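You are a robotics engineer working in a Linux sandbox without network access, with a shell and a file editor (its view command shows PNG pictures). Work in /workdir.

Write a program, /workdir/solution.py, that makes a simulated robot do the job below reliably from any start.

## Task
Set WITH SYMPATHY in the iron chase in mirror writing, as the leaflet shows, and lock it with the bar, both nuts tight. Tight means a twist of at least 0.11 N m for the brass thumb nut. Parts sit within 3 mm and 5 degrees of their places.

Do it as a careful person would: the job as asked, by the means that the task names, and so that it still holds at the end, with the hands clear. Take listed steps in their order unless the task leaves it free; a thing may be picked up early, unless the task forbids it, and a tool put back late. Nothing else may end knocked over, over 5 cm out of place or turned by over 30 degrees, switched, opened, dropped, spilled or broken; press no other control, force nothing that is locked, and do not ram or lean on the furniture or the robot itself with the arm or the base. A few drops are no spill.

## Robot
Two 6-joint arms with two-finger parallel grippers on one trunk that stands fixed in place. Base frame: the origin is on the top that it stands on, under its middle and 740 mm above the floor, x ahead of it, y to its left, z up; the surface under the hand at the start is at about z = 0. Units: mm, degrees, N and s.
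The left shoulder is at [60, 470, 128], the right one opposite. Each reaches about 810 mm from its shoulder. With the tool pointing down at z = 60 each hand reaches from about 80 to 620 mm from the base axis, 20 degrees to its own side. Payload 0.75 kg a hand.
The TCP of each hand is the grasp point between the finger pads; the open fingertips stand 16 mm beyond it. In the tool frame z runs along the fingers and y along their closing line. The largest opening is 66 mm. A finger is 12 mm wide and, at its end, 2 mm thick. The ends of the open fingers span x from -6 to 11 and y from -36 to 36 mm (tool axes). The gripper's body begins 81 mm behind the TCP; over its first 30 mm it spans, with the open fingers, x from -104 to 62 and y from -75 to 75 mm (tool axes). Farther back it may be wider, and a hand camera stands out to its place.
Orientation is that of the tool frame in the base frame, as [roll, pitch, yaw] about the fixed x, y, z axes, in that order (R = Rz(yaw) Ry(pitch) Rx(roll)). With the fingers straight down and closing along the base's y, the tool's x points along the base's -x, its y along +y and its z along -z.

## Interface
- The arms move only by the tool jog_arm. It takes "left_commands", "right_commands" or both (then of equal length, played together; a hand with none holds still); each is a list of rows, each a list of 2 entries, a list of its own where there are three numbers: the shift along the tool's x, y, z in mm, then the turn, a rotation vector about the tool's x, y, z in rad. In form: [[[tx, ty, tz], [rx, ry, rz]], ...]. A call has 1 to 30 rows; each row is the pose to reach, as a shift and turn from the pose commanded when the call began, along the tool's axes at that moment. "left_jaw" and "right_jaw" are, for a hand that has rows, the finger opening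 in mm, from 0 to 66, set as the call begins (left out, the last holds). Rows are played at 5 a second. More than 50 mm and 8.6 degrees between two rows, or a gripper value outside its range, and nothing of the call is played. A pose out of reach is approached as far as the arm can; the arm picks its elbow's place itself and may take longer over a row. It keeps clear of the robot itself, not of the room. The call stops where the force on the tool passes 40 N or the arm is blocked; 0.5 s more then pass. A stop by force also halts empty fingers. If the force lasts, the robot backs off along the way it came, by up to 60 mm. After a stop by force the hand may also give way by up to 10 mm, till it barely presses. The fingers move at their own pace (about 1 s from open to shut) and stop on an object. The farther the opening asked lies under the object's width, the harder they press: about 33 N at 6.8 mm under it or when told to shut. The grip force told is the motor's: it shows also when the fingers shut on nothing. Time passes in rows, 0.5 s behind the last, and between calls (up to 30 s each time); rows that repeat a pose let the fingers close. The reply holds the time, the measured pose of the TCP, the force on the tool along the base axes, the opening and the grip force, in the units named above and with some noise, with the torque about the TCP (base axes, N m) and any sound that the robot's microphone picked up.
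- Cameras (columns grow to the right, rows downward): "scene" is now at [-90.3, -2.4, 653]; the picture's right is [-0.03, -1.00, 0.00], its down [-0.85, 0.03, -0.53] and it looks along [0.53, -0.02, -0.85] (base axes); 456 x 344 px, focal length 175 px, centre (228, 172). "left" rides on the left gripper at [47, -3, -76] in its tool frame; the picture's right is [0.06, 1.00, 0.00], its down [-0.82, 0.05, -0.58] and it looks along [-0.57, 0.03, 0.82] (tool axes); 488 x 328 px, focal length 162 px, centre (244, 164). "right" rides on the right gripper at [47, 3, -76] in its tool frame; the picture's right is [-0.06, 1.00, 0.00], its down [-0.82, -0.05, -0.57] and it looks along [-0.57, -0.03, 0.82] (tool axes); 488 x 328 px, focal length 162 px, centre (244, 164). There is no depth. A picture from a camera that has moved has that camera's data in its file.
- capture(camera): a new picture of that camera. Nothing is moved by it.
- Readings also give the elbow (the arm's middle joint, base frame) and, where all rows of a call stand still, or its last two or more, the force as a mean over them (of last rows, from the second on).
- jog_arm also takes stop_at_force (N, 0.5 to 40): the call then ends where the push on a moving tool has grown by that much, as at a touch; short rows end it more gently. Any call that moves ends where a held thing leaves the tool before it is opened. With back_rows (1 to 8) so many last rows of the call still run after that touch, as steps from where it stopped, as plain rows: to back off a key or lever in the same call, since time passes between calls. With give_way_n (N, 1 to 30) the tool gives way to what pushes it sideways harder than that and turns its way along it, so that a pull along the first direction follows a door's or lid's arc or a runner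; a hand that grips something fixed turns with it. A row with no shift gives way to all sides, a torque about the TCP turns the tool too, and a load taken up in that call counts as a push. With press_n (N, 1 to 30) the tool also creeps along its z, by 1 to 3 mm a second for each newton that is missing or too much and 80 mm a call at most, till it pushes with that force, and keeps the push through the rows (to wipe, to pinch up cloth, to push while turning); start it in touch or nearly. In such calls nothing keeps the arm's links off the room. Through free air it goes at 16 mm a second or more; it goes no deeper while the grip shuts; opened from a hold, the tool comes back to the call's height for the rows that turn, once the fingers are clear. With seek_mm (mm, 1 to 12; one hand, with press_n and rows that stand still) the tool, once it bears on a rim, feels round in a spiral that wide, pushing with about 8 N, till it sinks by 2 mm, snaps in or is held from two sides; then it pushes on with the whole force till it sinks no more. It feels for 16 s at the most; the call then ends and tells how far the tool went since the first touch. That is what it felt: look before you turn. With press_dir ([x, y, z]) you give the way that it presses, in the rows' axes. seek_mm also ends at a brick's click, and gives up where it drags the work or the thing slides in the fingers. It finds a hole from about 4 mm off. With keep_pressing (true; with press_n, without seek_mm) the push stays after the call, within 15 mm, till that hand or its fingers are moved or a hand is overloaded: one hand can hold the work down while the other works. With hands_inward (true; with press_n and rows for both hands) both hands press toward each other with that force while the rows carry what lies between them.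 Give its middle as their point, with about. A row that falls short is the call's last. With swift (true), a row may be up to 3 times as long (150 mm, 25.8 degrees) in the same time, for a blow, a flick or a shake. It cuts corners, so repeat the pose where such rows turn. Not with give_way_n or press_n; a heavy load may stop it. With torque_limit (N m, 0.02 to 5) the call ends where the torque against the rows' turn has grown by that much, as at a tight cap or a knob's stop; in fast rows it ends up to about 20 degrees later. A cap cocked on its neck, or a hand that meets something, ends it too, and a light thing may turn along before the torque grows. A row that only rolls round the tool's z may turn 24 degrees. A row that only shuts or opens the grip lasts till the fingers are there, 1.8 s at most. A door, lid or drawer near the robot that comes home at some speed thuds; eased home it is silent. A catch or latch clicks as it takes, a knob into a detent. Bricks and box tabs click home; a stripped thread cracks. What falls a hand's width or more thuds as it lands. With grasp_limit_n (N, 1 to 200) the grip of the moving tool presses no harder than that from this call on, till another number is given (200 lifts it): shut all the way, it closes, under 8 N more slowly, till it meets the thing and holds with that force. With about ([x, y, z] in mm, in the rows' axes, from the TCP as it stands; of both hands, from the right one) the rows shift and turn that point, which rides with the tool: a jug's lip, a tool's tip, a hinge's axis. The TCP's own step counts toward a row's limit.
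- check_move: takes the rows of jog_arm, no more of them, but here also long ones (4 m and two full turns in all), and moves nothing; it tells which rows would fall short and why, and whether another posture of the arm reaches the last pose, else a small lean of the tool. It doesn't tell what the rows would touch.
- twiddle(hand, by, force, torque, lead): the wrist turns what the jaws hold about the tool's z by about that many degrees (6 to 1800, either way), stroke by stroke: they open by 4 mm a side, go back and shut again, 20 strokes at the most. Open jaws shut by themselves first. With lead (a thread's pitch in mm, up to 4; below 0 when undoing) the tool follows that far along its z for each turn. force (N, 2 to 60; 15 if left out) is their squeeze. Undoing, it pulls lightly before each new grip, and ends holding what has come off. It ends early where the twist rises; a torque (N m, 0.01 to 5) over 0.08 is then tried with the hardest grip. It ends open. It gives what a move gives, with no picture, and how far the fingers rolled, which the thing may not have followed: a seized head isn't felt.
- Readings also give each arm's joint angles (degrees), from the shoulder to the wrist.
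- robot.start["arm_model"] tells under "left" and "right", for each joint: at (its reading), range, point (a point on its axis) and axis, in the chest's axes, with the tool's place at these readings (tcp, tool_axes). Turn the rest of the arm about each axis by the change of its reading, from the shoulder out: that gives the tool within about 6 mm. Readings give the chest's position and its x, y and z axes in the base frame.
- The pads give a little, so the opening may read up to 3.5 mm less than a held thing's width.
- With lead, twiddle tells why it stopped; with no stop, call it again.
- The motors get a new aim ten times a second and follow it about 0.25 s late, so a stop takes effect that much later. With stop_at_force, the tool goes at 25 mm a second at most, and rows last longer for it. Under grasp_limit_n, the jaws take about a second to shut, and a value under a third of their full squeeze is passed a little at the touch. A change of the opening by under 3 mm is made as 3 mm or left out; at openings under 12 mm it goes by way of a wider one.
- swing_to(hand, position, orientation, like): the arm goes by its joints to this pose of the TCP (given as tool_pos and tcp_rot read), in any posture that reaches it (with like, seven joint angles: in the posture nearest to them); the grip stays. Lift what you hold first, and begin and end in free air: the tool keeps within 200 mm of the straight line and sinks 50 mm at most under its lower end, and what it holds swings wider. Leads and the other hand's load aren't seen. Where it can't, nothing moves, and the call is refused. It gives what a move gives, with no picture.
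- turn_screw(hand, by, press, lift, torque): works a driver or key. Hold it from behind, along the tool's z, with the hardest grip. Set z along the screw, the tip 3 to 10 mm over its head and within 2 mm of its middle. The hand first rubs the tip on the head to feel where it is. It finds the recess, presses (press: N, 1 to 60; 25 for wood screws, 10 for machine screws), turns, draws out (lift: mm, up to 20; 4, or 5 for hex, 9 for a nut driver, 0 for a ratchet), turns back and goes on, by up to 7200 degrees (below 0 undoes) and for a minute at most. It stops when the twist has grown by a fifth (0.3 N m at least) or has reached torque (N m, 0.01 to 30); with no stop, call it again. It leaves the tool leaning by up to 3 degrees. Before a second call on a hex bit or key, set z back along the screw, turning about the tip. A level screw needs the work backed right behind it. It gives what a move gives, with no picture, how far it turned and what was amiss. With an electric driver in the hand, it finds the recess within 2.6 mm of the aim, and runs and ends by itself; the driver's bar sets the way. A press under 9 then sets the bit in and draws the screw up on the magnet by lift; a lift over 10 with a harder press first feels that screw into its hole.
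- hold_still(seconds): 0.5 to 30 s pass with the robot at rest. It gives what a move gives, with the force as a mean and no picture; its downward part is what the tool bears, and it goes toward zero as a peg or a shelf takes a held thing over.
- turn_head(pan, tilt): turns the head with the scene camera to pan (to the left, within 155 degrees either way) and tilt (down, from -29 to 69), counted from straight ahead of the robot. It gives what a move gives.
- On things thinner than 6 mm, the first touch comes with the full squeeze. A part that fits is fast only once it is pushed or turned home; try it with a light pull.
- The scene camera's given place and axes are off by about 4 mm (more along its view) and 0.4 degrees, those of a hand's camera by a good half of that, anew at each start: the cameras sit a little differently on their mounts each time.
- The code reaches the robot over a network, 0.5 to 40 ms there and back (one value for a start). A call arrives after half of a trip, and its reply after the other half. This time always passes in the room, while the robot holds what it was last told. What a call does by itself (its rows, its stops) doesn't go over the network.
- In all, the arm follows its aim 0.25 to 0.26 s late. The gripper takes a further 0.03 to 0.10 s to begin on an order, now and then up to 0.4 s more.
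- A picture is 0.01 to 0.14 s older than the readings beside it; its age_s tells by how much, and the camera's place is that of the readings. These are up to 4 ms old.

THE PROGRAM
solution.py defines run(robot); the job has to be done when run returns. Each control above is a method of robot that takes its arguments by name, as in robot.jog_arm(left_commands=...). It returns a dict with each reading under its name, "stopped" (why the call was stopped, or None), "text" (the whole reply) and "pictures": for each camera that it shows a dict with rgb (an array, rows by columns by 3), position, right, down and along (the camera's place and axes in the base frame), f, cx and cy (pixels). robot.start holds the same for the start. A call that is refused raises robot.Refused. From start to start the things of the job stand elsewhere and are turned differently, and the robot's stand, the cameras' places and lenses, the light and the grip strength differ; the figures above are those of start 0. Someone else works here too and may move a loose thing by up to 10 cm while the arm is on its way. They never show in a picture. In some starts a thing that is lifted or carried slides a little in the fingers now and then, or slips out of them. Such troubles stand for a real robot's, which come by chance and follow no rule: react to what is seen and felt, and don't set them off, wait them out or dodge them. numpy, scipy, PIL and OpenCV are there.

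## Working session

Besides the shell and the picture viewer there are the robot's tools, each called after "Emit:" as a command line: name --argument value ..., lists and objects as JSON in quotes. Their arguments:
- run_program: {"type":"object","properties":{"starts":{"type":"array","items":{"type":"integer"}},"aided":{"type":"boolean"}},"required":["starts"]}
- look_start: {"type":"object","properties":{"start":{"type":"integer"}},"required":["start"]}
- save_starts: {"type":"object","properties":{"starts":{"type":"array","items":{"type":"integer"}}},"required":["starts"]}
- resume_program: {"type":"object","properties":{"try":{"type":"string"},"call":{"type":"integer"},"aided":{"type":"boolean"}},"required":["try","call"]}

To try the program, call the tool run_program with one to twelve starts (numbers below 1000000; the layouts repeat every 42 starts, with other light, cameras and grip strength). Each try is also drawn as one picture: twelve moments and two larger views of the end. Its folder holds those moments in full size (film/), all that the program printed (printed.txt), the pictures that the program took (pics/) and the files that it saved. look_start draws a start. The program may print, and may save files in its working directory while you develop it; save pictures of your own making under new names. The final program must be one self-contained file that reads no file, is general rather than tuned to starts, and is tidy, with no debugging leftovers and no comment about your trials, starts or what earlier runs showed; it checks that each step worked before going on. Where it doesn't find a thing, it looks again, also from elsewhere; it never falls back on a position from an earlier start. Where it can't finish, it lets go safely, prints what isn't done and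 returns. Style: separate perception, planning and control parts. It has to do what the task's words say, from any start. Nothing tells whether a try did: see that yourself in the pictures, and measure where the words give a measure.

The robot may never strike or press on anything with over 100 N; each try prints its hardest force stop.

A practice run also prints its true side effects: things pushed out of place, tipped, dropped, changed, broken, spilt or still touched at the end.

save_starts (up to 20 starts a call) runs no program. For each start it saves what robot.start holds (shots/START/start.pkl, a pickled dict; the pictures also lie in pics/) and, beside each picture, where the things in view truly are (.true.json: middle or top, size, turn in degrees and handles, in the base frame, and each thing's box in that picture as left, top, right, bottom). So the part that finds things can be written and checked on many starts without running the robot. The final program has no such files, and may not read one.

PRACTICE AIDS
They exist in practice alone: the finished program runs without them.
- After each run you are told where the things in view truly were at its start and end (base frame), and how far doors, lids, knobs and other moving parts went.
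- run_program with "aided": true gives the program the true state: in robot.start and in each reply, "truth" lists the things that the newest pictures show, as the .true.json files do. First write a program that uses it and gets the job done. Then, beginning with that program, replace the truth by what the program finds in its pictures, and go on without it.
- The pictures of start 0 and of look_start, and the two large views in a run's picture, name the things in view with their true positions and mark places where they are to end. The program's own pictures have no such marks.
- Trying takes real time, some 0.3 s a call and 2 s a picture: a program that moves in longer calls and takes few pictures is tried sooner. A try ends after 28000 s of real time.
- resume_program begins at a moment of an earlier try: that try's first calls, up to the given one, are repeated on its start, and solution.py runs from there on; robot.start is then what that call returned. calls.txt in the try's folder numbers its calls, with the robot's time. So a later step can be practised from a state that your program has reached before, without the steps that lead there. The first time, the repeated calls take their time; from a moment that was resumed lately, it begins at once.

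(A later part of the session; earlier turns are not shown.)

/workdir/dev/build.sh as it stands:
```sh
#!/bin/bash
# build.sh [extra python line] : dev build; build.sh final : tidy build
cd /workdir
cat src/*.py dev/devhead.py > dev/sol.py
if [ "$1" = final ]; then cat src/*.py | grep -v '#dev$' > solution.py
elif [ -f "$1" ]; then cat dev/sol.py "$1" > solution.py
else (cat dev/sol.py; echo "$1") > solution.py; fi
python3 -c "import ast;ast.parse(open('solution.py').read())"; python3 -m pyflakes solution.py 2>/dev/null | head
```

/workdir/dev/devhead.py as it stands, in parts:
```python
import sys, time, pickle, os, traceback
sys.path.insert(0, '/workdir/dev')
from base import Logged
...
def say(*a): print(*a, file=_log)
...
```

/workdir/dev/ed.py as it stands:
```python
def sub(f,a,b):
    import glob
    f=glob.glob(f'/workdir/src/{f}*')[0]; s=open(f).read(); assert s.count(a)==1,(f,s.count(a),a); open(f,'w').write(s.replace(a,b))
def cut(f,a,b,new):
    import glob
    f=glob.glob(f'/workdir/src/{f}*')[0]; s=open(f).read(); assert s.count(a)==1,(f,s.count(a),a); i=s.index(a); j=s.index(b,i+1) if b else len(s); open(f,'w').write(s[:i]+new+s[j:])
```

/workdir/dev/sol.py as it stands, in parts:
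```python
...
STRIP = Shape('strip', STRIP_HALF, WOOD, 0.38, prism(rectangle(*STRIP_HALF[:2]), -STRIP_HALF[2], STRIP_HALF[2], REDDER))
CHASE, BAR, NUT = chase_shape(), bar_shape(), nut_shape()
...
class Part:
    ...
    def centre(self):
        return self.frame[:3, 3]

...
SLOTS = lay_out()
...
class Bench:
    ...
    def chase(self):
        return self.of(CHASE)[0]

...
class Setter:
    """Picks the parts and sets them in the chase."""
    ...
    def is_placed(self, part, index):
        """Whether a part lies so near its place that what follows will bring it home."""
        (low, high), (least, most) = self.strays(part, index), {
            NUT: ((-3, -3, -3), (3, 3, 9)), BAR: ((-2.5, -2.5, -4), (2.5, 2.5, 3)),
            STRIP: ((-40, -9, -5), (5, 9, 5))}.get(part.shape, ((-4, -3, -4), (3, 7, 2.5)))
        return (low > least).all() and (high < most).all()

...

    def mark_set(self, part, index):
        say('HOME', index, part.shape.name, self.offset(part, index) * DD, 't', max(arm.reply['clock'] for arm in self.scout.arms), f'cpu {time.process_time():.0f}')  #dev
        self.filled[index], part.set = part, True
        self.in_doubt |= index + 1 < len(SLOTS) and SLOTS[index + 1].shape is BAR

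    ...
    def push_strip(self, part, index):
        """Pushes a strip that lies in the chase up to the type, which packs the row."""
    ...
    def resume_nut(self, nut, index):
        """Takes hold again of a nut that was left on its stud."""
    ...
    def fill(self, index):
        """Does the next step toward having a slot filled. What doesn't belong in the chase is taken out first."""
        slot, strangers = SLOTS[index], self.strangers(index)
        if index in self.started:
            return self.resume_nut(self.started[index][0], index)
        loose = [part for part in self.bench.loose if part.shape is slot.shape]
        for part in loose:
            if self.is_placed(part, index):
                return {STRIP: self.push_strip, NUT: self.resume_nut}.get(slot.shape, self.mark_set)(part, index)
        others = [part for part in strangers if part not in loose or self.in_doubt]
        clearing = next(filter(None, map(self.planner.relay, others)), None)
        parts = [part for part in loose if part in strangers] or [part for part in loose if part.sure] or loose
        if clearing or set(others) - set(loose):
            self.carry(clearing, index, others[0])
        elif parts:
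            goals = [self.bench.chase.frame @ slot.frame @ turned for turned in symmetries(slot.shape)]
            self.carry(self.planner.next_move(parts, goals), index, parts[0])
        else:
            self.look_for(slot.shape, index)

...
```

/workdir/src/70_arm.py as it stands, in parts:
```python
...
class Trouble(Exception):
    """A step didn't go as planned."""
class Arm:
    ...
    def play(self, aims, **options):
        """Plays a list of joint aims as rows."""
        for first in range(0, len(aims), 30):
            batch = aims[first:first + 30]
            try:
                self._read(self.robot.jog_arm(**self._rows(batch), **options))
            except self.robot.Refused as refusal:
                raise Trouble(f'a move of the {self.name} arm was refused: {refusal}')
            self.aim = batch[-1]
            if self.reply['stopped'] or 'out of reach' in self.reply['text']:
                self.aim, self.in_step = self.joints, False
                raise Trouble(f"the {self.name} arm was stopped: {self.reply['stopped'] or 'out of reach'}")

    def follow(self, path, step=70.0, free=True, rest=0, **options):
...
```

```bash
cd /workdir && grep -n 'def ' src/40_parts.py | sed -n 1,60p; sed -n '/    def refit/,/    def prop_up/p' src/40_parts.py; sed -n '/    def fit(/,/    def [a-z_]*(/p' src/40_parts.py | head -30; grep -h -E '^mend \[[0-9]' runs/0{44,45,46,47,48,49,51}_start*/dev.txt | sort | uniq -c; grep -l -E '^mend \[[0-9]' runs/0{44,45,46,47,48,49,51}_start*/dev.txt
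```

```text
12:def ray_hits(eye, rays, solids, margin=0.0):
22:def screened(eye, points, solids):
29:def scenery(view, parts):
45:def foreground(view, parts, shape):
56:def views_of(views, points, count):
63:def visible_edges(view, edges, frame, solids):
71:def find_edges(view, edges, frame, reach):
98:def fit_edges(part, views, solids, reaches, spread=(5, 5, 5, 0.2, 0.2, 0.2), axes=np.eye(3)):
131:def box_rotations(boxes):
144:    def __init__(self, views, worth, place, known=()):
156:    def rate(self, boxes):
173:    def search(self, boxes, spread, penalty=lambda boxes: 0, rounds=14):
183:def block_misfit(boxes):
189:def ink_on_face(views, frame, solids, margin=0):
206:def legibility(part, views, solids):
212:def read_block(views, frame, half, solids, count=4):
230:def spot_glyphs(views, place, solids, reach=12):
245:def occupancy(views, points, colour):
257:def covered(places, part, margin):
262:def footprint_fits(cells, half, pitch):
282:    def __init__(self):
285:    def of(self, shape):
289:    def chase(self):
293:    def forme(self):
298:    def loose(self):
301:    def solids(self, centre, radius, but=None):
306:    def around(self, part, but=None):
309:    def level(self, places, chase=True):
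317:    def supports(self, place, radius):
323:    def foregrounds(self, views, shape):
326:    def _laid_flat(self, shape, frame):
335:    def fit(self, part, views, reaches=(4, 2.5, 1.5), but=None):
349:    def refit(self, part, views):
360:    def prop_up(self, strip, views):
373:    def track(self, part, view):
384:    def read_again(self, part):
398:    def move(self, part, frame):
405:    def _best_of(self, blocks, views, solids, but=None):
411:    def best_block(self, views, frame, half, but=None):
416:    def upright_block(self, views, place):
421:    def find_block(self, views, place):
441:    def find_other(self, shape, views, place, yaw):
457:    def has_room(self, part):
466:    def lacks(self, shape):
472:    def _occupied(self, views, places, shape):
485:    def discover(self, views, low, high):
    def refit(self, part, views):
        """Fits a part that may have slid a little: from its pose, and from places round that if need be."""
        starts = [part.frame] + [shift(*spot) @ part.frame for radius in (2.5, 5.5) for spot in circle(radius, 6)]
        tries = [self.fit(part.guess(), views, (5, 3, 2, 1.5), part)]
        if tries[0].match < 0.65 or not tries[0].flat:
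            tries += [self.fit(Part(part.shape, start), views, but=part) for start in starts]
        best = max(tries, key=lambda found: found.gain + 0.15 * abs(found.gain) * found.flat)
        part.frame, part.flat, part.views, part.match, part.gain = best.frame, best.flat, views, best.match, best.gain
        part.sure = best.sure or part.sure and best.match > 0.55
        return part

    def prop_up(self, strip, views):
    def fit(self, part, views, reaches=(4, 2.5, 1.5), but=None):
        """Fits a part to the views: lying flat if it seems to, else freely."""
        solids, start = self.around(part, but), part.frame
        fit_edges(part, views, solids, reaches, (3, 3, 1.5, 0.04, 0.04, 0.2) if part.flat else (4, 4, 4, 0.2, 0.2, 0.2))
        part.frame, part.flat, part.views = settled(part.shape, part.frame), False, views
        sunk = part.corners[:, 2].min() < self.level(part.corners, part.shape is not CHASE).min() - 2
        enough = (0.6 if sunk else 0.75 if part.shape is STRIP else 0.85) * part.match
        for frame, near in ((part.frame, (2, 1.5)), (start, reaches)):
            flat = None if part.flat else self._laid_flat(part.shape, frame)
            if flat and fit_edges(flat, views, solids, near, FLAT).match > enough:
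                part.frame, part.match, part.gain, part.flat = flat.frame, flat.match, flat.gain, True
        part.sure = part.match > 0.55 and (part.sure or part.shape.name not in BLOCKS)
        return part

    def refit(self, part, views):
      3 mend [15]
      2 mend [2]
      1 mend [3, 4]
runs/044_start2021/dev.txt
runs/046_start3016/dev.txt
runs/046_start3023/dev.txt
runs/048_start3034/dev.txt
runs/051_start3048/dev.txt
```

```bash
cd /workdir && python3 - <<'EOF'
import glob,re,collections
C=collections.Counter();N=collections.Counter()
for d in sorted(glob.glob('runs/04[4-9]_start*')+glob.glob('runs/051_start*')):
    for l in open(d+'/dev.txt').read().splitlines():
        m=re.match(r'\s+home (\d+) (\w+)\(.*\) y\S+ t(\d+) m(\S+) g(\S+) v\S+ l(\S+) \[(.*)\] \[(.*)\]',l)
        if m:
            i=int(m[1]); lo=[float(x) for x in m[7].split()]; hi=[float(x) for x in m[8].split()]
            N[m[2]]+=1
            if i<15 and (float(m[4])<=.42 or float(m[6])<=.3 or lo[0]<-4 or lo[1]<-3 or lo[2]<-4 or hi[0]>3 or hi[1]>7 or hi[2]>2.5):
                C[m[2]]+=1; print(d[5:],l[4:130])
print(C,N)
EOF
```

```text
044_start2021 home 3 T(-2.4,8.8,26.7) y-86 t12 m0.66 g27 v3? l0.82 [-1.31 -1.25 -5.95] [5.2  2.01 1.78]
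044_start2021 home 3 T(-2.5,8.9,27.3) y-87 t12 m0.68 g32 v3? l0.86 [-1.28 -0.84 -5.3 ] [5.02 1.54 2.21]
045_start3011 home 3 T(-4.6,7.0,29.7) y-90 t8 m0.89 g54 v3? l1.21 [-0.19 -2.66 -1.35] [1.38 0.65 3.24]
046_start3012 home 10 P(-48.8,-12.8,28.6) y-90 t11 m0.70 g61 v3? l1.26 [ 0.02 -4.98 -2.33] [ 0.17 -0.18  1.9 ]
047_start3027 home 10 P(-48.5,-12.5,28.4) y-89 t9 m0.70 g66 v3? l1.34 [-0.23 -3.82 -2.05] [0.23 0.24 1.3 ]
048_start3034 home 2 I(-8.9,-1.5,28.8) y90 t0 m0.65 g41 v3F? l1.16 [-4.34  5.15 -0.  ] [-4.29  5.29  0.  ]
048_start3034 home 3 T(-7.9,17.6,28.8) y-89 t0 m0.82 g67 v3F? l1.10 [-3.5  8.6 -0. ] [-3.11  9.21  0.  ]
048_start3034 home 4 H(-6.8,24.6,28.8) y-87 t0 m0.33 g-13 v3F? l0.25 [-2.81 -5.47 -0.  ] [-1.57 -3.81  0.  ]
048_start3034 home 3 T(-8.0,17.6,28.8) y-89 t0 m0.81 g110 v4F? l1.18 [-2.91  8.67 -0.  ] [-2.55  9.24  0.  ]
048_start3034 home 4 H(-8.1,23.8,28.8) y-90 t0 m0.38 g-5 v4F? l0.34 [-2.9  -5.52 -0.  ] [-2.76 -5.32  0.  ]
048_start3034 home 2 I(-8.8,-1.5,28.8) y90 t0 m0.63 g41 v3F? l1.20 [-4.57  5.19 -0.  ] [-4.5   5.39  0.  ]
048_start3034 home 2 I(-8.8,-1.5,28.8) y90 t0 m0.70 g47 v3F? l1.15 [-4.61  5.05 -0.  ] [-4.59  5.08  0.  ]
048_start3034 home 2 I(-8.8,-1.5,28.8) y91 t0 m0.69 g70 v4F? l1.22 [-4.55  4.93 -0.  ] [-4.39  5.33  0.  ]
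049_start3050 home 10 P(-48.5,-12.8,29.6) y-88 t13 m0.68 g59 v3? l1.27 [-0.08 -5.15 -1.8 ] [0.48 1.3  3.39]
051_start3048 home 2 I(-2.9,-5.6,31.9) y-89 t12 m0.63 g16 v3? l1.02 [-1.41  0.85 -0.3 ] [4.32 1.83 6.47]
051_start3048 home 2 I(-2.4,-8.1,29.3) y-88 t15 m0.52 g19 v4? l1.18 [-1.45 -3.65 -4.  ] [5.   1.51 4.95]
051_start3048 home 2 I(-4.5,-9.8,28.8) y92 t0 m0.61 g17 v3F? l0.60 [-0.65 -3.42 -0.  ] [-0.13 -2.16  0.  ]
Counter({'I': 7, 'T': 5, 'P': 3, 'H': 2}) Counter({'butterfly': 471, 'T': 422, 'H': 409, 'Y': 393, 'I': 252, 'W': 248, 'S': 212, 'M': 209, 'P': 195, 'A': 190, 'nut': 170, 'strip': 103, 'bar': 14})
```

```bash
cd /workdir && python3 - <<'EOF'
import sys
sys.path.insert(0,'/workdir/dev')
from ed import *
sub('80','''        for part in loose:
            if self.is_placed(part, index):
                return {STRIP: self.push_strip, NUT: self.resume_nut}.get(slot.shape, self.mark_set)(part, index)
        others = [part for part in strangers if part not in loose or self.in_doubt]
''','''        placed = [part for part in loose if self.is_placed(part, index)]
        if placed and slot.shape is NUT:
            return self.resume_nut(placed[0], index)
        if placed and (slot.shape is not STRIP or self.is_followed(index)):
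            return self.mark_set(placed[0], index)
        if placed and not strangers:
            return self.push_strip(placed[0], index)
        others = [part for part in strangers if part not in loose or self.in_doubt or placed]
''')
sub('80','''        if clearing or set(others) - set(loose):
''','''        if clearing or placed or set(others) - set(loose):
''')
sub('80','''    def mark_set(self, part, index):
''','''    def is_followed(self, index):
        """Whether the next slot's part already lies in its place, where it holds this slot's."""
        shape = SLOTS[index + 1].shape
        return any(part.shape is shape and self.is_placed(part, index + 1) for part in self.bench.loose)

    def mark_set(self, part, index):
''')
sub('70','''                raise Trouble(f"the {self.name} arm was stopped: {self.reply['stopped'] or 'out of reach'}")
''','''                raise Trouble(f"{self.name} arm {(self.reply['stopped'] or 'out of reach').split(';')[0]}")
''')
EOF
cat > dev/x_undo.py <<'EOF'

_faults, _mark, _seen = Setter.faults, Setter.mark_set, set()
def faults(self):
    found = _faults(self)
    if self.filled[15] and not self.filled[16] and 'a' not in _seen:
        _seen.add('a'); say('INJECT a'); return [int(abs(self.bench.chase.centre[0]) * 1000) % 6]
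    if self.filled[16] and not self.started and 'b' not in _seen:
        _seen.add('b'); say('INJECT b'); return [(2, 3, 10, 7, 14, 15)[int(abs(self.bench.chase.centre[0]) * 1000) % 6]]
    return found
def mark(self, part, index):
    _mark(self, part, index)
    if index == 16 and 'b' not in _seen: self.in_doubt = True
Setter.faults, Setter.mark_set = faults, mark
EOF
dev/build.sh dev/x_undo.py
```

```text
(no output)
```

Emit:
run_program --starts '[3054,3055,3056,3057,3058,3059,3060,3061,3062,3063,3064,3065]' --aided true

```text
start 3054: the program ran to its end; ended at 1014 s after 835 calls; force stops 0; side effects: none; picture: runs/052_start3054/film.png
truly, at the start (base frame, mm): iron chase middle [298.0, -15.0, 26.0], turned -90.0 degrees; butterfly block middle [255.0, -255.0, 23.0], turned -167.0 degrees; letter w block middle [329.0, 407.0, 12.0], turned -90.0 degrees; letter i block middle [409.0, -51.0, 23.0], turned -58.0 degrees; letter t block middle [296.0, 160.0, 23.0], turned -86.0 degrees; letter h block middle [165.0, -360.0, 12.0], turned 82.0 degrees; butterfly block middle [294.0, 310.0, 23.0], turned 22.0 degrees; letter s block middle [227.0, 162.0, 23.0], turned -104.0 degrees; letter y block middle [289.0, -343.0, 23.0], turned -68.0 degrees; letter m block middle [360.0, 148.0, 23.0], turned -53.0 degrees; letter p block middle [228.0, -205.0, 23.0], turned -77.0 degrees; letter a block middle [218.0, 354.0, 23.0], turned 171.0 degrees; letter t block middle [340.0, -406.0, 23.0], turned 90.0 degrees; letter h block middle [211.0, 206.0, 23.0], turned 155.0 degrees; letter y block middle [182.0, -138.0, 16.0], turned -74.0 degrees; spacing strip middle [442.0, 239.0, 18.0], turned 169.0 degrees
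truly, at the end (base frame, mm): iron chase middle [298.0, -15.0, 26.0], turned -90.0 degrees; butterfly block middle [335.0, -79.0, 29.0], turned -90.0 degrees; letter w block middle [335.0, -43.0, 29.0], turned -90.0 degrees; letter i block middle [335.0, -22.0, 29.0], turned -90.0 degrees; letter t block middle [291.0, 17.0, 29.0], turned -90.0 degrees; letter h block middle [291.0, 38.0, 29.0], turned -90.0 degrees; butterfly block middle [335.0, 48.0, 29.0], turned -90.0 degrees; letter s block middle [291.0, -93.0, 29.0], turned -90.0 degrees; letter y block middle [291.0, -73.0, 29.0], turned -90.0 degrees; letter m block middle [291.0, -49.0, 29.0], turned -90.0 degrees; letter p block middle [291.0, -26.0, 29.0], turned -90.0 degrees; letter a block middle [291.0, -4.0, 29.0], turned -90.0 degrees; letter t block middle [335.0, -7.0, 29.0], turned -90.0 degrees; letter h block middle [335.0, 14.0, 29.0], turned -90.0 degrees; letter y block middle [291.0, 59.0, 29.0], turned -90.0 degrees; spacing strip middle [269.0, -16.0, 24.0], turned -90.0 degrees
A nut is tightened to 0.24 N m.
A nut is tightened to 0.28 N m.
Set and locked.

start 3055: the program ran to its end; ended at 1044 s after 848 calls; force stops 0; side effects: none; picture: runs/052_start3055/film.png
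truly, at the start (base frame, mm): iron chase middle [298.0, -15.0, 26.0], turned -90.0 degrees; butterfly block middle [209.0, -163.0, 23.0], turned -104.0 degrees; letter w block middle [245.0, 274.0, 23.0], turned -91.0 degrees; letter i block middle [287.0, -156.0, 23.0], turned -170.0 degrees; letter t block middle [206.0, 82.0, 23.0], turned 171.0 degrees; letter h block middle [159.0, -328.0, 12.0], turned 155.0 degrees; butterfly block middle [156.0, 305.0, 12.0], turned -125.0 degrees; letter s block middle [293.0, 141.0, 23.0], turned -89.0 degrees; letter y block middle [428.0, -356.0, 23.0], turned -147.0 degrees; letter m block middle [203.0, 158.0, 23.0], turned -175.0 degrees; letter p block middle [155.0, -382.0, 12.0], turned 156.0 degrees; letter a block middle [233.0, 362.0, 23.0], turned 44.0 degrees; letter t block middle [503.0, -286.0, 10.0], turned -154.0 degrees; letter h block middle [245.0, 207.0, 23.0], turned -82.0 degrees; letter y block middle [266.0, -329.0, 23.0], turned 45.0 degrees; spacing strip middle [417.0, 294.0, 18.0], turned 49.0 degrees
truly, at the end (base frame, mm): iron chase middle [298.0, -16.0, 26.0], turned -90.0 degrees; butterfly block middle [336.0, -80.0, 29.0], turned -90.0 degrees; letter w block middle [336.0, -43.0, 29.0], turned -90.0 degrees; letter i block middle [336.0, -23.0, 29.0], turned 90.0 degrees; letter t block middle [336.0, -7.0, 29.0], turned -90.0 degrees; letter h block middle [292.0, 37.0, 29.0], turned -90.0 degrees; butterfly block middle [336.0, 48.0, 29.0], turned -90.0 degrees; letter s block middle [292.0, -93.0, 29.0], turned -90.0 degrees; letter y block middle [292.0, -74.0, 29.0], turned -90.0 degrees; letter m block middle [292.0, -50.0, 29.0], turned -90.0 degrees; letter p block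 middle [292.0, -26.0, 29.0], turned -90.0 degrees; letter a block middle [292.0, -5.0, 29.0], turned -90.0 degrees; letter t block middle [292.0, 17.0, 29.0], turned -90.0 degrees; letter h block middle [336.0, 14.0, 29.0], turned -90.0 degrees; letter y block middle [292.0, 59.0, 29.0], turned -90.0 degrees; spacing strip middle [270.0, -16.0, 24.0], turned 90.0 degrees
A nut is tightened to 0.23 N m.
A nut is tightened to 0.23 N m.
Set and locked.

start 3056: the program ran to its end; ended at 1105 s after 962 calls; force stops 0; side effects: none; picture: runs/052_start3056/film.png
truly, at the start (base frame, mm): iron chase middle [297.0, 35.0, 26.0], turned -90.0 degrees; butterfly block middle [181.0, -29.0, 18.0], turned -51.0 degrees; letter w block middle [214.0, 340.0, 23.0], turned -157.0 degrees; letter i block middle [277.0, -112.0, 23.0], turned -153.0 degrees; letter t block middle [316.0, 275.0, 23.0], turned 72.0 degrees; letter h block middle [155.0, -366.0, 12.0], turned -92.0 degrees; butterfly block middle [228.0, 450.0, 17.0], turned 0.0 degrees; letter s block middle [318.0, 169.0, 23.0], turned -119.0 degrees; letter y block middle [478.0, -232.0, 23.0], turned 111.0 degrees; letter m block middle [422.0, 269.0, 23.0], turned -82.0 degrees; letter p block middle [253.0, -351.0, 23.0], turned 126.0 degrees; letter a block middle [163.0, 349.0, 12.0], turned 71.0 degrees; letter t block middle [355.0, -360.0, 23.0], turned 123.0 degrees; letter h block middle [296.0, 216.0, 23.0], turned -47.0 degrees; letter y block middle [181.0, -149.0, 12.0], turned 120.0 degrees; spacing strip middle [394.0, 399.0, 18.0], turned -28.0 degrees
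truly, at the end (base frame, mm): iron chase middle [298.0, 35.0, 26.0], turned -90.0 degrees; butterfly block middle [335.0, -29.0, 29.0], turned -90.0 degrees; letter w block middle [335.0, 8.0, 29.0], turned -90.0 degrees; letter t block middle [335.0, 44.0, 29.0], turned -90.0 degrees; letter h block middle [291.0, 88.0, 29.0], turned -90.0 degrees; butterfly block middle [335.0, 98.0, 29.0], turned -90.0 degrees; letter s block middle [291.0, -42.0, 29.0], turned -90.0 degrees; letter y block middle [291.0, -23.0, 29.0], turned -90.0 degrees; letter m block middle [291.0, 1.0, 29.0], turned -90.0 degrees; letter p block middle [291.0, 25.0, 29.0], turned -90.0 degrees; letter a block middle [291.0, 46.0, 29.0], turned -90.0 degrees; letter t block middle [291.0, 67.0, 29.0], turned -90.0 degrees; letter h block middle [335.0, 64.0, 29.0], turned -90.0 degrees; letter y block middle [291.0, 109.0, 29.0], turned -90.0 degrees; spacing strip middle [313.0, 34.0, 24.0], turned 90.0 degrees; spacing strip middle [269.0, 34.0, 24.0], turned 90.0 degrees
Trying again: no way was found to grip a part.
Trying again: no way was found to grip a part.
Trying again: no way was found to grip a part.
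Trying again: no way was found to grip a part.
Trying again: no way was found to grip a part.
Trying again: no way was found to grip a part.
Trying again: no way was found to grip a part.
Trying again: no way was found to grip a part.
Trying again: no way was found to grip a part.
Trying again: no way was found to grip a part.
Trying again: no way was found to grip a part.
Trying again: no way was found to grip a part.
Trying again: no way was found to grip a part.
Trying again: no way was found to grip a part.
Trying again: no way was found to grip a part.
Trying again: no way was found to grip a part.
Trying again: no way was found to grip a part.
Trying again: no way was found to grip a part.
Trying again: no way was found to grip a part.
Trying again: no way was found to grip a part.
Trying again: no way was found to grip a part.
Trying again: no way was found to grip a part.
Trying again: no way was found to grip a part.
Trying again: no way was found to grip a part.
Trying again: no way was found to grip a part.
Trying again: no way was found to grip a part.
Trying again: no way was found to grip a part.
Trying again: no way was found to grip a part.
Trying again: no way was found to grip a part.
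Trying again: no way was found to grip a part.
Stopped: the strip could not be set.
Not in place: strip, bar, nut, nut

start 3057: the program ran to its end; ended at 1594 s after 1253 calls; force stops 0; side effects: none; picture: runs/052_start3057/film.png
truly, at the start (base frame, mm): iron chase middle [297.0, 35.0, 26.0], turned -90.0 degrees; butterfly block middle [155.0, -166.0, 12.0], turned 7.0 degrees; letter w block middle [294.0, 331.0, 23.0], turned -170.0 degrees; letter i block middle [457.0, -6.0, 23.0], turned 57.0 degrees; letter t block middle [365.0, 238.0, 23.0], turned 11.0 degrees; letter h block middle [147.0, -96.0, 12.0], turned -150.0 degrees; butterfly block middle [298.0, 447.0, 19.0], turned 55.0 degrees; letter s block middle [389.0, 174.0, 23.0], turned 80.0 degrees; letter y block middle [450.0, -301.0, 23.0], turned -40.0 degrees; letter m block middle [315.0, 257.0, 23.0], turned -93.0 degrees; letter p block middle [155.0, -213.0, 12.0], turned 96.0 degrees; letter a block middle [175.0, 376.0, 12.0], turned 45.0 degrees; letter t block middle [353.0, -195.0, 23.0], turned -95.0 degrees; letter h block middle [249.0, 162.0, 23.0], turned 81.0 degrees; letter y block middle [150.0, -268.0, 12.0], turned 62.0 degrees; spacing strip middle [438.0, 333.0, 18.0], turned -30.0 degrees
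truly, at the end (base frame, mm): iron chase middle [298.0, 35.0, 26.0], turned -90.0 degrees; butterfly block middle [336.0, 98.0, 29.0], turned -90.0 degrees; letter w block middle [336.0, 7.0, 29.0], turned -90.0 degrees; letter i block middle [336.0, 28.0, 29.0], turned 90.0 degrees; letter t block middle [336.0, 43.0, 29.0], turned -90.0 degrees; letter h block middle [386.0, 285.0, 23.0], turned 150.0 degrees; butterfly block middle [336.0, -29.0, 29.0], turned -90.0 degrees; letter s block middle [295.0, -166.0, 23.0], turned 150.0 degrees; letter y block middle [272.0, -265.0, 23.0], turned -120.0 degrees; letter m block middle [386.0, -215.0, 23.0], turned -60.0 degrees; letter p block middle [432.0, 359.0, 23.0], turned 149.0 degrees; letter a block middle [431.0, 237.0, 23.0], turned -30.0 degrees; letter t block middle [294.0, 236.0, 23.0], turned -149.0 degrees; letter h block middle [336.0, 64.0, 29.0], turned -90.0 degrees; letter y block middle [293.0, 333.0, 23.0], turned -120.0 degrees; spacing strip middle [314.0, 34.0, 24.0], turned 90.0 degrees
Trying again: left arm stopped in row 8 (left hand): the force on the tool changed by as much as was asked.
Trying again: left arm stopped in row 7 (left hand): the force on the tool changed by as much as was asked.
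Trying again: left arm stopped in row 7 (left hand): the force on the tool changed by as much as was asked.
Trying again: the grip on the strip failed.
Trying again: the grip on the strip failed.
Trying again: the grip on the strip failed.
Trying again: the grip on the strip failed.
Trying again: the grip on the strip failed.
Trying again: the grip on the strip failed.
Trying again: the grip on the strip failed.
Trying again: left arm stopped in row 7 (left hand): the force on the tool changed by as much as was asked.
Trying again: the S met something on its way.
Trying again: no way was found to grip a part.
Trying again: no way was found to grip a part.
Trying again: no way was found to grip a part.
Trying again: no way was found to grip a part.
Trying again: no way was found to grip a part.
Trying again: no way was found to grip a part.
Trying again: no way was found to grip a part.
Trying again: no way was found to grip a part.
Trying again: no way was found to grip a part.
Trying again: no way was found to grip a part.
Trying again: no way was found to grip a part.
Trying again: no way was found to grip a part.
Trying again: no way was found to grip a part.
Trying again: no way was found to grip a part.
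Trying again: no way was found to grip a part.
Trying again: no way was found to grip a part.
Trying again: no way was found to grip a part.
Trying again: no way was found to grip a part.
Trying again: no way was found to grip a part.
Trying again: no way was found to grip a part.
Trying again: no way was found to grip a part.
Trying again: no way was found to grip a part.
Trying again: no way was found to grip a part.
Trying again: the S met something on its way.
Trying again: no way was found to grip a part.
Trying again: no way was found to grip a part.
Trying again: no way was found to grip a part.
Trying again: no way was found to grip a part.
Trying again: no way was found to grip a part.
Trying again: no way was found to grip a part.
Trying again: no way was found to grip a part.
Stopped: the S could not be set.
Not in place: S, Y, M, P, A, T, H, Y, strip, bar, nut, nut

start 3058: the program ran to its end; ended at 1070 s after 831 calls; force stops 0; side effects: none; picture: runs/052_start3058/film.png
truly, at the start (base frame, mm): iron chase middle [298.0, -15.0, 26.0], turned -90.0 degrees; butterfly block middle [174.0, -373.0, 12.0], turned -170.0 degrees; letter w block middle [345.0, 363.0, 23.0], turned 145.0 degrees; letter i block middle [363.0, -165.0, 23.0], turned 56.0 degrees; letter t block middle [423.0, 222.0, 23.0], turned -108.0 degrees; letter h block middle [180.0, -53.0, 12.0], turned 41.0 degrees; butterfly block middle [310.0, 303.0, 23.0], turned -12.0 degrees; letter s block middle [226.0, 117.0, 23.0], turned 173.0 degrees; letter y block middle [389.0, -271.0, 23.0], turned 51.0 degrees; letter m block middle [329.0, 234.0, 23.0], turned -137.0 degrees; letter p block middle [175.0, -249.0, 12.0], turned 173.0 degrees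; letter a block middle [180.0, 335.0, 12.0], turned 125.0 degrees; letter t block middle [342.0, -271.0, 23.0], turned 29.0 degrees; letter h block middle [174.0, 229.0, 11.0], turned -160.0 degrees; letter y block middle [169.0, -312.0, 12.0], turned -156.0 degrees; spacing strip middle [460.0, 287.0, 18.0], turned 171.0 degrees
truly, at the end (base frame, mm): iron chase middle [298.0, -16.0, 26.0], turned -90.0 degrees; butterfly block middle [335.0, 47.0, 29.0], turned -90.0 degrees; letter w block middle [335.0, -43.0, 29.0], turned -90.0 degrees; letter i block middle [335.0, -23.0, 29.0], turned -90.0 degrees; letter t block middle [291.0, 16.0, 29.0], turned -90.0 degrees; letter h block middle [335.0, 13.0, 29.0], turned -90.0 degrees; butterfly block middle [336.0, -80.0, 29.0], turned -90.0 degrees; letter s block middle [292.0, -93.0, 29.0], turned -90.0 degrees; letter y block middle [292.0, -74.0, 29.0], turned -90.0 degrees; letter m block middle [291.0, -50.0, 29.0], turned -90.0 degrees; letter p block middle [291.0, -26.0, 29.0], turned -90.0 degrees; letter a block middle [291.0, -5.0, 29.0], turned -90.0 degrees; letter t block middle [335.0, -7.0, 29.0], turned -90.0 degrees; letter h block middle [291.0, 37.0, 29.0], turned -90.0 degrees; letter y block middle [291.0, 60.0, 29.0], turned -90.0 degrees; spacing strip middle [269.0, -17.0, 24.0], turned -90.0 degrees
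Trying again: the strip does not lie flat in the chase.
Trying again: no way was found to grip a part.
A nut is tightened to 0.25 N m.
A nut is tightened to 0.25 N m.
Set and locked.

start 3059: the program ran to its end; ended at 1208 s after 983 calls; force stops 0; side effects: none; picture: runs/052_start3059/film.png
truly, at the start (base frame, mm): iron chase middle [297.0, 135.0, 26.0], turned -90.0 degrees; butterfly block middle [248.0, -134.0, 23.0], turned 125.0 degrees; letter w block middle [342.0, 500.0, 23.0], turned 109.0 degrees; letter i block middle [465.0, 138.0, 23.0], turned 33.0 degrees; letter t block middle [335.0, 270.0, 23.0], turned -9.0 degrees; letter h block middle [173.0, -202.0, 12.0], turned 145.0 degrees; butterfly block middle [177.0, 507.0, 12.0], turned -90.0 degrees; letter s block middle [215.0, 301.0, 23.0], turned 107.0 degrees; letter y block middle [373.0, -119.0, 23.0], turned -125.0 degrees; letter m block middle [422.0, 328.0, 23.0], turned -51.0 degrees; letter p block middle [167.0, -250.0, 12.0], turned 10.0 degrees; letter a block middle [313.0, 561.0, 12.0], turned -101.0 degrees; letter t block middle [368.0, -168.0, 23.0], turned 28.0 degrees; letter h block middle [245.0, 357.0, 23.0], turned -82.0 degrees; letter y block middle [259.0, -216.0, 23.0], turned -10.0 degrees; spacing strip middle [446.0, 400.0, 18.0], turned 8.0 degrees
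truly, at the end (base frame, mm): iron chase middle [297.0, 135.0, 26.0], turned -90.0 degrees; butterfly block middle [335.0, 71.0, 29.0], turned -90.0 degrees; letter w block middle [335.0, 108.0, 29.0], turned -90.0 degrees; letter i block middle [335.0, 128.0, 29.0], turned -90.0 degrees; letter t block middle [335.0, 144.0, 29.0], turned -90.0 degrees; letter h block middle [291.0, 188.0, 29.0], turned -90.0 degrees; butterfly block middle [335.0, 198.0, 29.0], turned -90.0 degrees; letter s block middle [291.0, 58.0, 29.0], turned -90.0 degrees; letter y block middle [291.0, 210.0, 29.0], turned -90.0 degrees; letter m block middle [291.0, 102.0, 29.0], turned -90.0 degrees; letter p block middle [291.0, 125.0, 29.0], turned -90.0 degrees; letter a block middle [291.0, 147.0, 29.0], turned -90.0 degrees; letter t block middle [291.0, 168.0, 29.0], turned -90.0 degrees; letter h block middle [335.0, 164.0, 29.0], turned -90.0 degrees; letter y block middle [291.0, 78.0, 29.0], turned -90.0 degrees; spacing strip middle [313.0, 135.0, 24.0], turned 90.0 degrees
Trying again: the butterfly has turned in the fingers.
Trying again: the M was not where it had been seen.
Trying again: the P met something on its way.
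Trying again: the strip does not lie flat in the chase.
Trying again: no way was found to grip a part.
A nut is tightened to 0.26 N m.
A nut is tightened to 0.23 N m.
Set and locked.

start 3060: the program ran to its end; ended at 1235 s after 1043 calls; force stops 0; side effects: none; picture: runs/052_start3060/film.png
truly, at the start (base frame, mm): iron chase middle [298.0, -15.0, 26.0], turned -90.0 degrees; butterfly block middle [213.0, -171.0, 23.0], turned -121.0 degrees; letter w block middle [185.0, 272.0, 17.0], turned -87.0 degrees; letter i block middle [470.0, -15.0, 23.0], turned 51.0 degrees; letter t block middle [258.0, 123.0, 23.0], turned -123.0 degrees; letter h block middle [171.0, 8.0, 11.0], turned -32.0 degrees; butterfly block middle [292.0, 410.0, 12.0], turned 155.0 degrees; letter s block middle [182.0, 198.0, 9.0], turned 32.0 degrees; letter y block middle [343.0, -324.0, 23.0], turned -94.0 degrees; letter m block middle [213.0, 130.0, 23.0], turned 89.0 degrees; letter p block middle [164.0, -375.0, 12.0], turned 96.0 degrees; letter a block middle [175.0, 358.0, 15.0], turned 111.0 degrees; letter t block middle [315.0, -383.0, 23.0], turned -154.0 degrees; letter h block middle [191.0, 79.0, 19.0], turned -44.0 degrees; letter y block middle [175.0, -226.0, 12.0], turned -93.0 degrees; spacing strip middle [458.0, 341.0, 18.0], turned 112.0 degrees
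truly, at the end (base frame, mm): iron chase middle [297.0, -15.0, 26.0], turned -90.0 degrees; butterfly block middle [334.0, -80.0, 29.0], turned -90.0 degrees; letter w block middle [334.0, -43.0, 29.0], turned -90.0 degrees; letter i block middle [334.0, -22.0, 29.0], turned 90.0 degrees; letter t block middle [290.0, 17.0, 29.0], turned -90.0 degrees; letter h block middle [290.0, 38.0, 29.0], turned -90.0 degrees; butterfly block middle [335.0, 47.0, 29.0], turned -90.0 degrees; letter s block middle [290.0, -93.0, 29.0], turned -90.0 degrees; letter y block middle [290.0, -73.0, 29.0], turned -90.0 degrees; letter m block middle [290.0, -49.0, 29.0], turned -90.0 degrees; letter p block middle [290.0, -26.0, 29.0], turned -90.0 degrees; letter a block middle [290.0, -4.0, 29.0], turned -90.0 degrees; letter t block middle [334.0, -7.0, 29.0], turned -90.0 degrees; letter h block middle [334.0, 14.0, 29.0], turned -90.0 degrees; letter y block middle [291.0, 60.0, 29.0], turned -90.0 degrees; spacing strip middle [268.0, -15.0, 24.0], turned -90.0 degrees
Trying again: the H was not where it had been seen.
Trying again: the strip does not lie flat in the chase.
Trying again: no way was found to grip a part.
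A nut is tightened to 0.26 N m.
A nut is tightened to 0.24 N m.
Set and locked.

start 3061: the program ran to its end; ended at 974 s after 769 calls; force stops 0; side effects: none; picture: runs/052_start3061/film.png
truly, at the start (base frame, mm): iron chase middle [284.0, -77.0, 26.0], turned -78.0 degrees; butterfly block middle [157.0, -291.0, 12.0], turned -114.0 degrees; letter w block middle [170.0, 229.0, 12.0], turned 142.0 degrees; letter i block middle [430.0, -213.0, 23.0], turned 140.0 degrees; letter t block middle [419.0, 105.0, 23.0], turned 156.0 degrees; letter h block middle [217.0, -248.0, 23.0], turned 49.0 degrees; butterfly block middle [251.0, 322.0, 23.0], turned 6.0 degrees; letter s block middle [300.0, 129.0, 23.0], turned -113.0 degrees; letter y block middle [414.0, -288.0, 23.0], turned 23.0 degrees; letter m block middle [272.0, 201.0, 23.0], turned 82.0 degrees; letter p block middle [166.0, -65.0, 12.0], turned 46.0 degrees; letter a block middle [176.0, 317.0, 12.0], turned -152.0 degrees; letter t block middle [460.0, -349.0, 23.0], turned -50.0 degrees; letter h block middle [369.0, 77.0, 23.0], turned 140.0 degrees; letter y block middle [178.0, -358.0, 12.0], turned -155.0 degrees; spacing strip middle [458.0, 195.0, 18.0], turned -3.0 degrees
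truly, at the end (base frame, mm): iron chase middle [284.0, -77.0, 26.0], turned -78.0 degrees; butterfly block middle [334.0, -132.0, 29.0], turned -78.0 degrees; letter w block middle [326.0, -96.0, 29.0], turned -78.0 degrees; letter i block middle [322.0, -76.0, 29.0], turned 102.0 degrees; letter t block middle [271.0, -46.0, 29.0], turned -78.0 degrees; letter h block middle [267.0, -26.0, 29.0], turned -78.0 degrees; butterfly block middle [308.0, -7.0, 29.0], turned -78.0 degrees; letter s block middle [293.0, -154.0, 29.0], turned -78.0 degrees; letter y block middle [289.0, -134.0, 29.0], turned -78.0 degrees; letter m block middle [284.0, -111.0, 29.0], turned -78.0 degrees; letter p block middle [280.0, -88.0, 29.0], turned -78.0 degrees; letter a block middle [275.0, -67.0, 29.0], turned -78.0 degrees; letter t block middle [319.0, -61.0, 29.0], turned -78.0 degrees; letter h block middle [315.0, -41.0, 29.0], turned -78.0 degrees; letter y block middle [262.0, -5.0, 29.0], turned -78.0 degrees; spacing strip middle [256.0, -82.0, 24.0], turned -78.0 degrees
Trying again: the grip on the H failed.
Trying again: the H was not where it had been seen.
A nut is tightened to 0.24 N m.
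A nut is tightened to 0.26 N m.
Set and locked.

start 3062: the program ran to its end; ended at 1167 s after 939 calls; force stops 0; side effects: none; picture: runs/052_start3062/film.png
truly, at the start (base frame, mm): iron chase middle [298.0, 135.0, 26.0], turned -90.0 degrees; butterfly block middle [171.0, 121.0, 12.0], turned 137.0 degrees; letter w block middle [209.0, 421.0, 23.0], turned 114.0 degrees; letter i block middle [466.0, -64.0, 23.0], turned -78.0 degrees; letter t block middle [432.0, 297.0, 23.0], turned -13.0 degrees; letter h block middle [204.0, 63.0, 23.0], turned -91.0 degrees; butterfly block middle [271.0, 470.0, 23.0], turned -169.0 degrees; letter s block middle [254.0, 332.0, 23.0], turned 90.0 degrees; letter y block middle [321.0, -228.0, 23.0], turned -125.0 degrees; letter m block middle [373.0, 301.0, 23.0], turned -129.0 degrees; letter p block middle [179.0, -48.0, 10.0], turned -1.0 degrees; letter a block middle [227.0, 564.0, 12.0], turned 123.0 degrees; letter t block middle [366.0, -92.0, 23.0], turned -141.0 degrees; letter h block middle [241.0, 374.0, 23.0], turned -76.0 degrees; letter y block middle [250.0, -261.0, 23.0], turned 34.0 degrees; spacing strip middle [417.0, 487.0, 18.0], turned -38.0 degrees
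truly, at the end (base frame, mm): iron chase middle [298.0, 134.0, 26.0], turned -90.0 degrees; butterfly block middle [335.0, 196.0, 29.0], turned -90.0 degrees; letter w block middle [335.0, 107.0, 29.0], turned -90.0 degrees; letter i block middle [335.0, 127.0, 29.0], turned -90.0 degrees; letter t block middle [335.0, 143.0, 29.0], turned -90.0 degrees; letter h block middle [291.0, 188.0, 29.0], turned -90.0 degrees; butterfly block middle [335.0, 70.0, 29.0], turned -90.0 degrees; letter s block middle [291.0, 57.0, 29.0], turned -90.0 degrees; letter y block middle [291.0, 209.0, 29.0], turned -90.0 degrees; letter m block middle [291.0, 100.0, 29.0], turned -90.0 degrees; letter p block middle [291.0, 124.0, 29.0], turned -90.0 degrees; letter a block middle [291.0, 146.0, 29.0], turned -90.0 degrees; letter t block middle [291.0, 167.0, 29.0], turned -90.0 degrees; letter h block middle [335.0, 163.0, 29.0], turned -90.0 degrees; letter y block middle [291.0, 76.0, 29.0], turned -90.0 degrees; spacing strip middle [313.0, 133.0, 24.0], turned 90.0 degrees
Trying again: the P was not where it had been seen.
Trying again: the bar was not where it had been seen.
A nut is tightened to 0.24 N m.
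A nut is tightened to 0.24 N m.
Set and locked.

start 3063: the program ran to its end; ended at 1315 s after 1085 calls; force stops 0; side effects: none; picture: runs/052_start3063/film.png
truly, at the start (base frame, mm): iron chase middle [298.0, 135.0, 26.0], turned -90.0 degrees; butterfly block middle [225.0, -98.0, 23.0], turned 34.0 degrees; letter w block middle [183.0, 397.0, 16.0], turned 3.0 degrees; letter i block middle [420.0, 3.0, 23.0], turned 167.0 degrees; letter t block middle [261.0, 303.0, 23.0], turned 29.0 degrees; letter h block middle [167.0, -259.0, 12.0], turned 126.0 degrees; butterfly block middle [254.0, 554.0, 18.0], turned -137.0 degrees; letter s block middle [406.0, 372.0, 23.0], turned 40.0 degrees; letter y block middle [441.0, -226.0, 23.0], turned 39.0 degrees; letter m block middle [312.0, 338.0, 23.0], turned 25.0 degrees; letter p block middle [275.0, -190.0, 23.0], turned 140.0 degrees; letter a block middle [182.0, 523.0, 17.0], turned -102.0 degrees; letter t block middle [422.0, -149.0, 23.0], turned -82.0 degrees; letter h block middle [263.0, 368.0, 23.0], turned -3.0 degrees; letter y block middle [202.0, 35.0, 23.0], turned 178.0 degrees; spacing strip middle [446.0, 478.0, 18.0], turned 48.0 degrees
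truly, at the end (base frame, mm): iron chase middle [297.0, 135.0, 26.0], turned -90.0 degrees; butterfly block middle [335.0, 198.0, 29.0], turned -90.0 degrees; letter w block middle [335.0, 108.0, 29.0], turned -90.0 degrees; letter i block middle [335.0, 128.0, 29.0], turned 90.0 degrees; letter t block middle [335.0, 144.0, 29.0], turned -90.0 degrees; letter h block middle [291.0, 189.0, 29.0], turned -90.0 degrees; butterfly block middle [334.0, 71.0, 29.0], turned -90.0 degrees; letter s block middle [290.0, 58.0, 29.0], turned -90.0 degrees; letter y block middle [291.0, 211.0, 29.0], turned -90.0 degrees; letter m block middle [291.0, 101.0, 29.0], turned -90.0 degrees; letter p block middle [291.0, 125.0, 29.0], turned -90.0 degrees; letter a block middle [291.0, 147.0, 29.0], turned -90.0 degrees; letter t block middle [291.0, 168.0, 29.0], turned -90.0 degrees; letter h block middle [335.0, 164.0, 29.0], turned -90.0 degrees; letter y block middle [290.0, 77.0, 29.0], turned -90.0 degrees; spacing strip middle [313.0, 134.0, 24.0], turned 90.0 degrees
Trying again: left arm stopped in row 6 (left hand): the held thing left the tool.
Trying again: the P met something on its way.
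A nut is tightened to 0.25 N m.
A nut is tightened to 0.28 N m.
Set and locked.

start 3064: the program ran to its end; ended at 1207 s after 961 calls; force stops 0; side effects: none; picture: runs/052_start3064/film.png
truly, at the start (base frame, mm): iron chase middle [297.0, 135.0, 26.0], turned -90.0 degrees; butterfly block middle [233.0, -63.0, 23.0], turned 68.0 degrees; letter w block middle [185.0, 428.0, 18.0], turned -133.0 degrees; letter i block middle [467.0, 181.0, 23.0], turned -125.0 degrees; letter t block middle [427.0, 249.0, 23.0], turned 175.0 degrees; letter h block middle [186.0, 84.0, 18.0], turned 111.0 degrees; butterfly block middle [315.0, 524.0, 23.0], turned -152.0 degrees; letter s block middle [172.0, 310.0, 15.0], turned 102.0 degrees; letter y block middle [416.0, -254.0, 23.0], turned -177.0 degrees; letter m block middle [329.0, 344.0, 23.0], turned 33.0 degrees; letter p block middle [210.0, -7.0, 23.0], turned -121.0 degrees; letter a block middle [239.0, 560.0, 12.0], turned -126.0 degrees; letter t block middle [292.0, -114.0, 23.0], turned 0.0 degrees; letter h block middle [253.0, 302.0, 23.0], turned -146.0 degrees; letter y block middle [166.0, -148.0, 12.0], turned 95.0 degrees; spacing strip middle [415.0, 461.0, 18.0], turned -81.0 degrees
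truly, at the end (base frame, mm): iron chase middle [297.0, 135.0, 26.0], turned -90.0 degrees; butterfly block middle [335.0, 197.0, 29.0], turned -90.0 degrees; letter w block middle [335.0, 107.0, 29.0], turned -90.0 degrees; letter i block middle [335.0, 128.0, 29.0], turned 90.0 degrees; letter t block middle [335.0, 143.0, 29.0], turned -90.0 degrees; letter h block middle [291.0, 188.0, 29.0], turned -90.0 degrees; butterfly block middle [335.0, 70.0, 29.0], turned -90.0 degrees; letter s block middle [290.0, 57.0, 29.0], turned -90.0 degrees; letter y block middle [291.0, 77.0, 29.0], turned -90.0 degrees; letter m block middle [291.0, 101.0, 29.0], turned -90.0 degrees; letter p block middle [291.0, 124.0, 29.0], turned -90.0 degrees; letter a block middle [291.0, 146.0, 29.0], turned -90.0 degrees; letter t block middle [291.0, 167.0, 29.0], turned -90.0 degrees; letter h block middle [335.0, 164.0, 29.0], turned -90.0 degrees; letter y block middle [291.0, 210.0, 29.0], turned -90.0 degrees; spacing strip middle [313.0, 134.0, 24.0], turned 90.0 degrees
Trying again: the T was not where it had been seen.
Trying again: left arm stopped in row 13 (left hand): the held thing left the tool.
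Trying again: the T met something on its way.
A nut is tightened to 0.24 N m.
A nut is tightened to 0.27 N m.
Set and locked.

start 3065: the program ran to its end; ended at 1330 s after 1047 calls; force stops 0; side effects: none; picture: runs/052_start3065/film.png
truly, at the start (base frame, mm): iron chase middle [297.0, 35.0, 26.0], turned -90.0 degrees; butterfly block middle [186.0, -143.0, 18.0], turned 67.0 degrees; letter w block middle [245.0, 324.0, 23.0], turned -91.0 degrees; letter i block middle [363.0, -94.0, 23.0], turned 31.0 degrees; letter t block middle [213.0, 202.0, 23.0], turned -127.0 degrees; letter h block middle [250.0, -198.0, 23.0], turned 152.0 degrees; butterfly block middle [170.0, 368.0, 12.0], turned 112.0 degrees; letter s block middle [174.0, 99.0, 15.0], turned 107.0 degrees; letter y block middle [396.0, -342.0, 23.0], turned -108.0 degrees; letter m block middle [300.0, 309.0, 23.0], turned 162.0 degrees; letter p block middle [170.0, -95.0, 10.0], turned -164.0 degrees; letter a block middle [293.0, 463.0, 12.0], turned 42.0 degrees; letter t block middle [305.0, -344.0, 23.0], turned 130.0 degrees; letter h block middle [289.0, 233.0, 23.0], turned 140.0 degrees; letter y block middle [269.0, -124.0, 23.0], turned -147.0 degrees; spacing strip middle [446.0, 351.0, 18.0], turned -52.0 degrees
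truly, at the end (base frame, mm): iron chase middle [298.0, 35.0, 26.0], turned -90.0 degrees; butterfly block middle [335.0, 99.0, 29.0], turned -90.0 degrees; letter w block middle [335.0, 8.0, 29.0], turned -90.0 degrees; letter i block middle [335.0, 28.0, 29.0], turned 90.0 degrees; letter t block middle [335.0, 44.0, 29.0], turned -90.0 degrees; letter h block middle [291.0, 89.0, 29.0], turned -90.0 degrees; butterfly block middle [335.0, -29.0, 29.0], turned -90.0 degrees; letter s block middle [291.0, -42.0, 29.0], turned -90.0 degrees; letter y block middle [291.0, 111.0, 29.0], turned -90.0 degrees; letter m block middle [291.0, 1.0, 29.0], turned -90.0 degrees; letter p block middle [291.0, 25.0, 29.0], turned -90.0 degrees; letter a block middle [291.0, 47.0, 29.0], turned -90.0 degrees; letter t block middle [291.0, 68.0, 29.0], turned -90.0 degrees; letter h block middle [335.0, 64.0, 29.0], turned -90.0 degrees; letter y block middle [291.0, -23.0, 29.0], turned -90.0 degrees; spacing strip middle [313.0, 35.0, 24.0], turned -90.0 degrees
Trying again: the strip was not where it had been seen.
A nut is tightened to 0.26 N m.
A nut is tightened to 0.25 N m.
Set and locked.
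```

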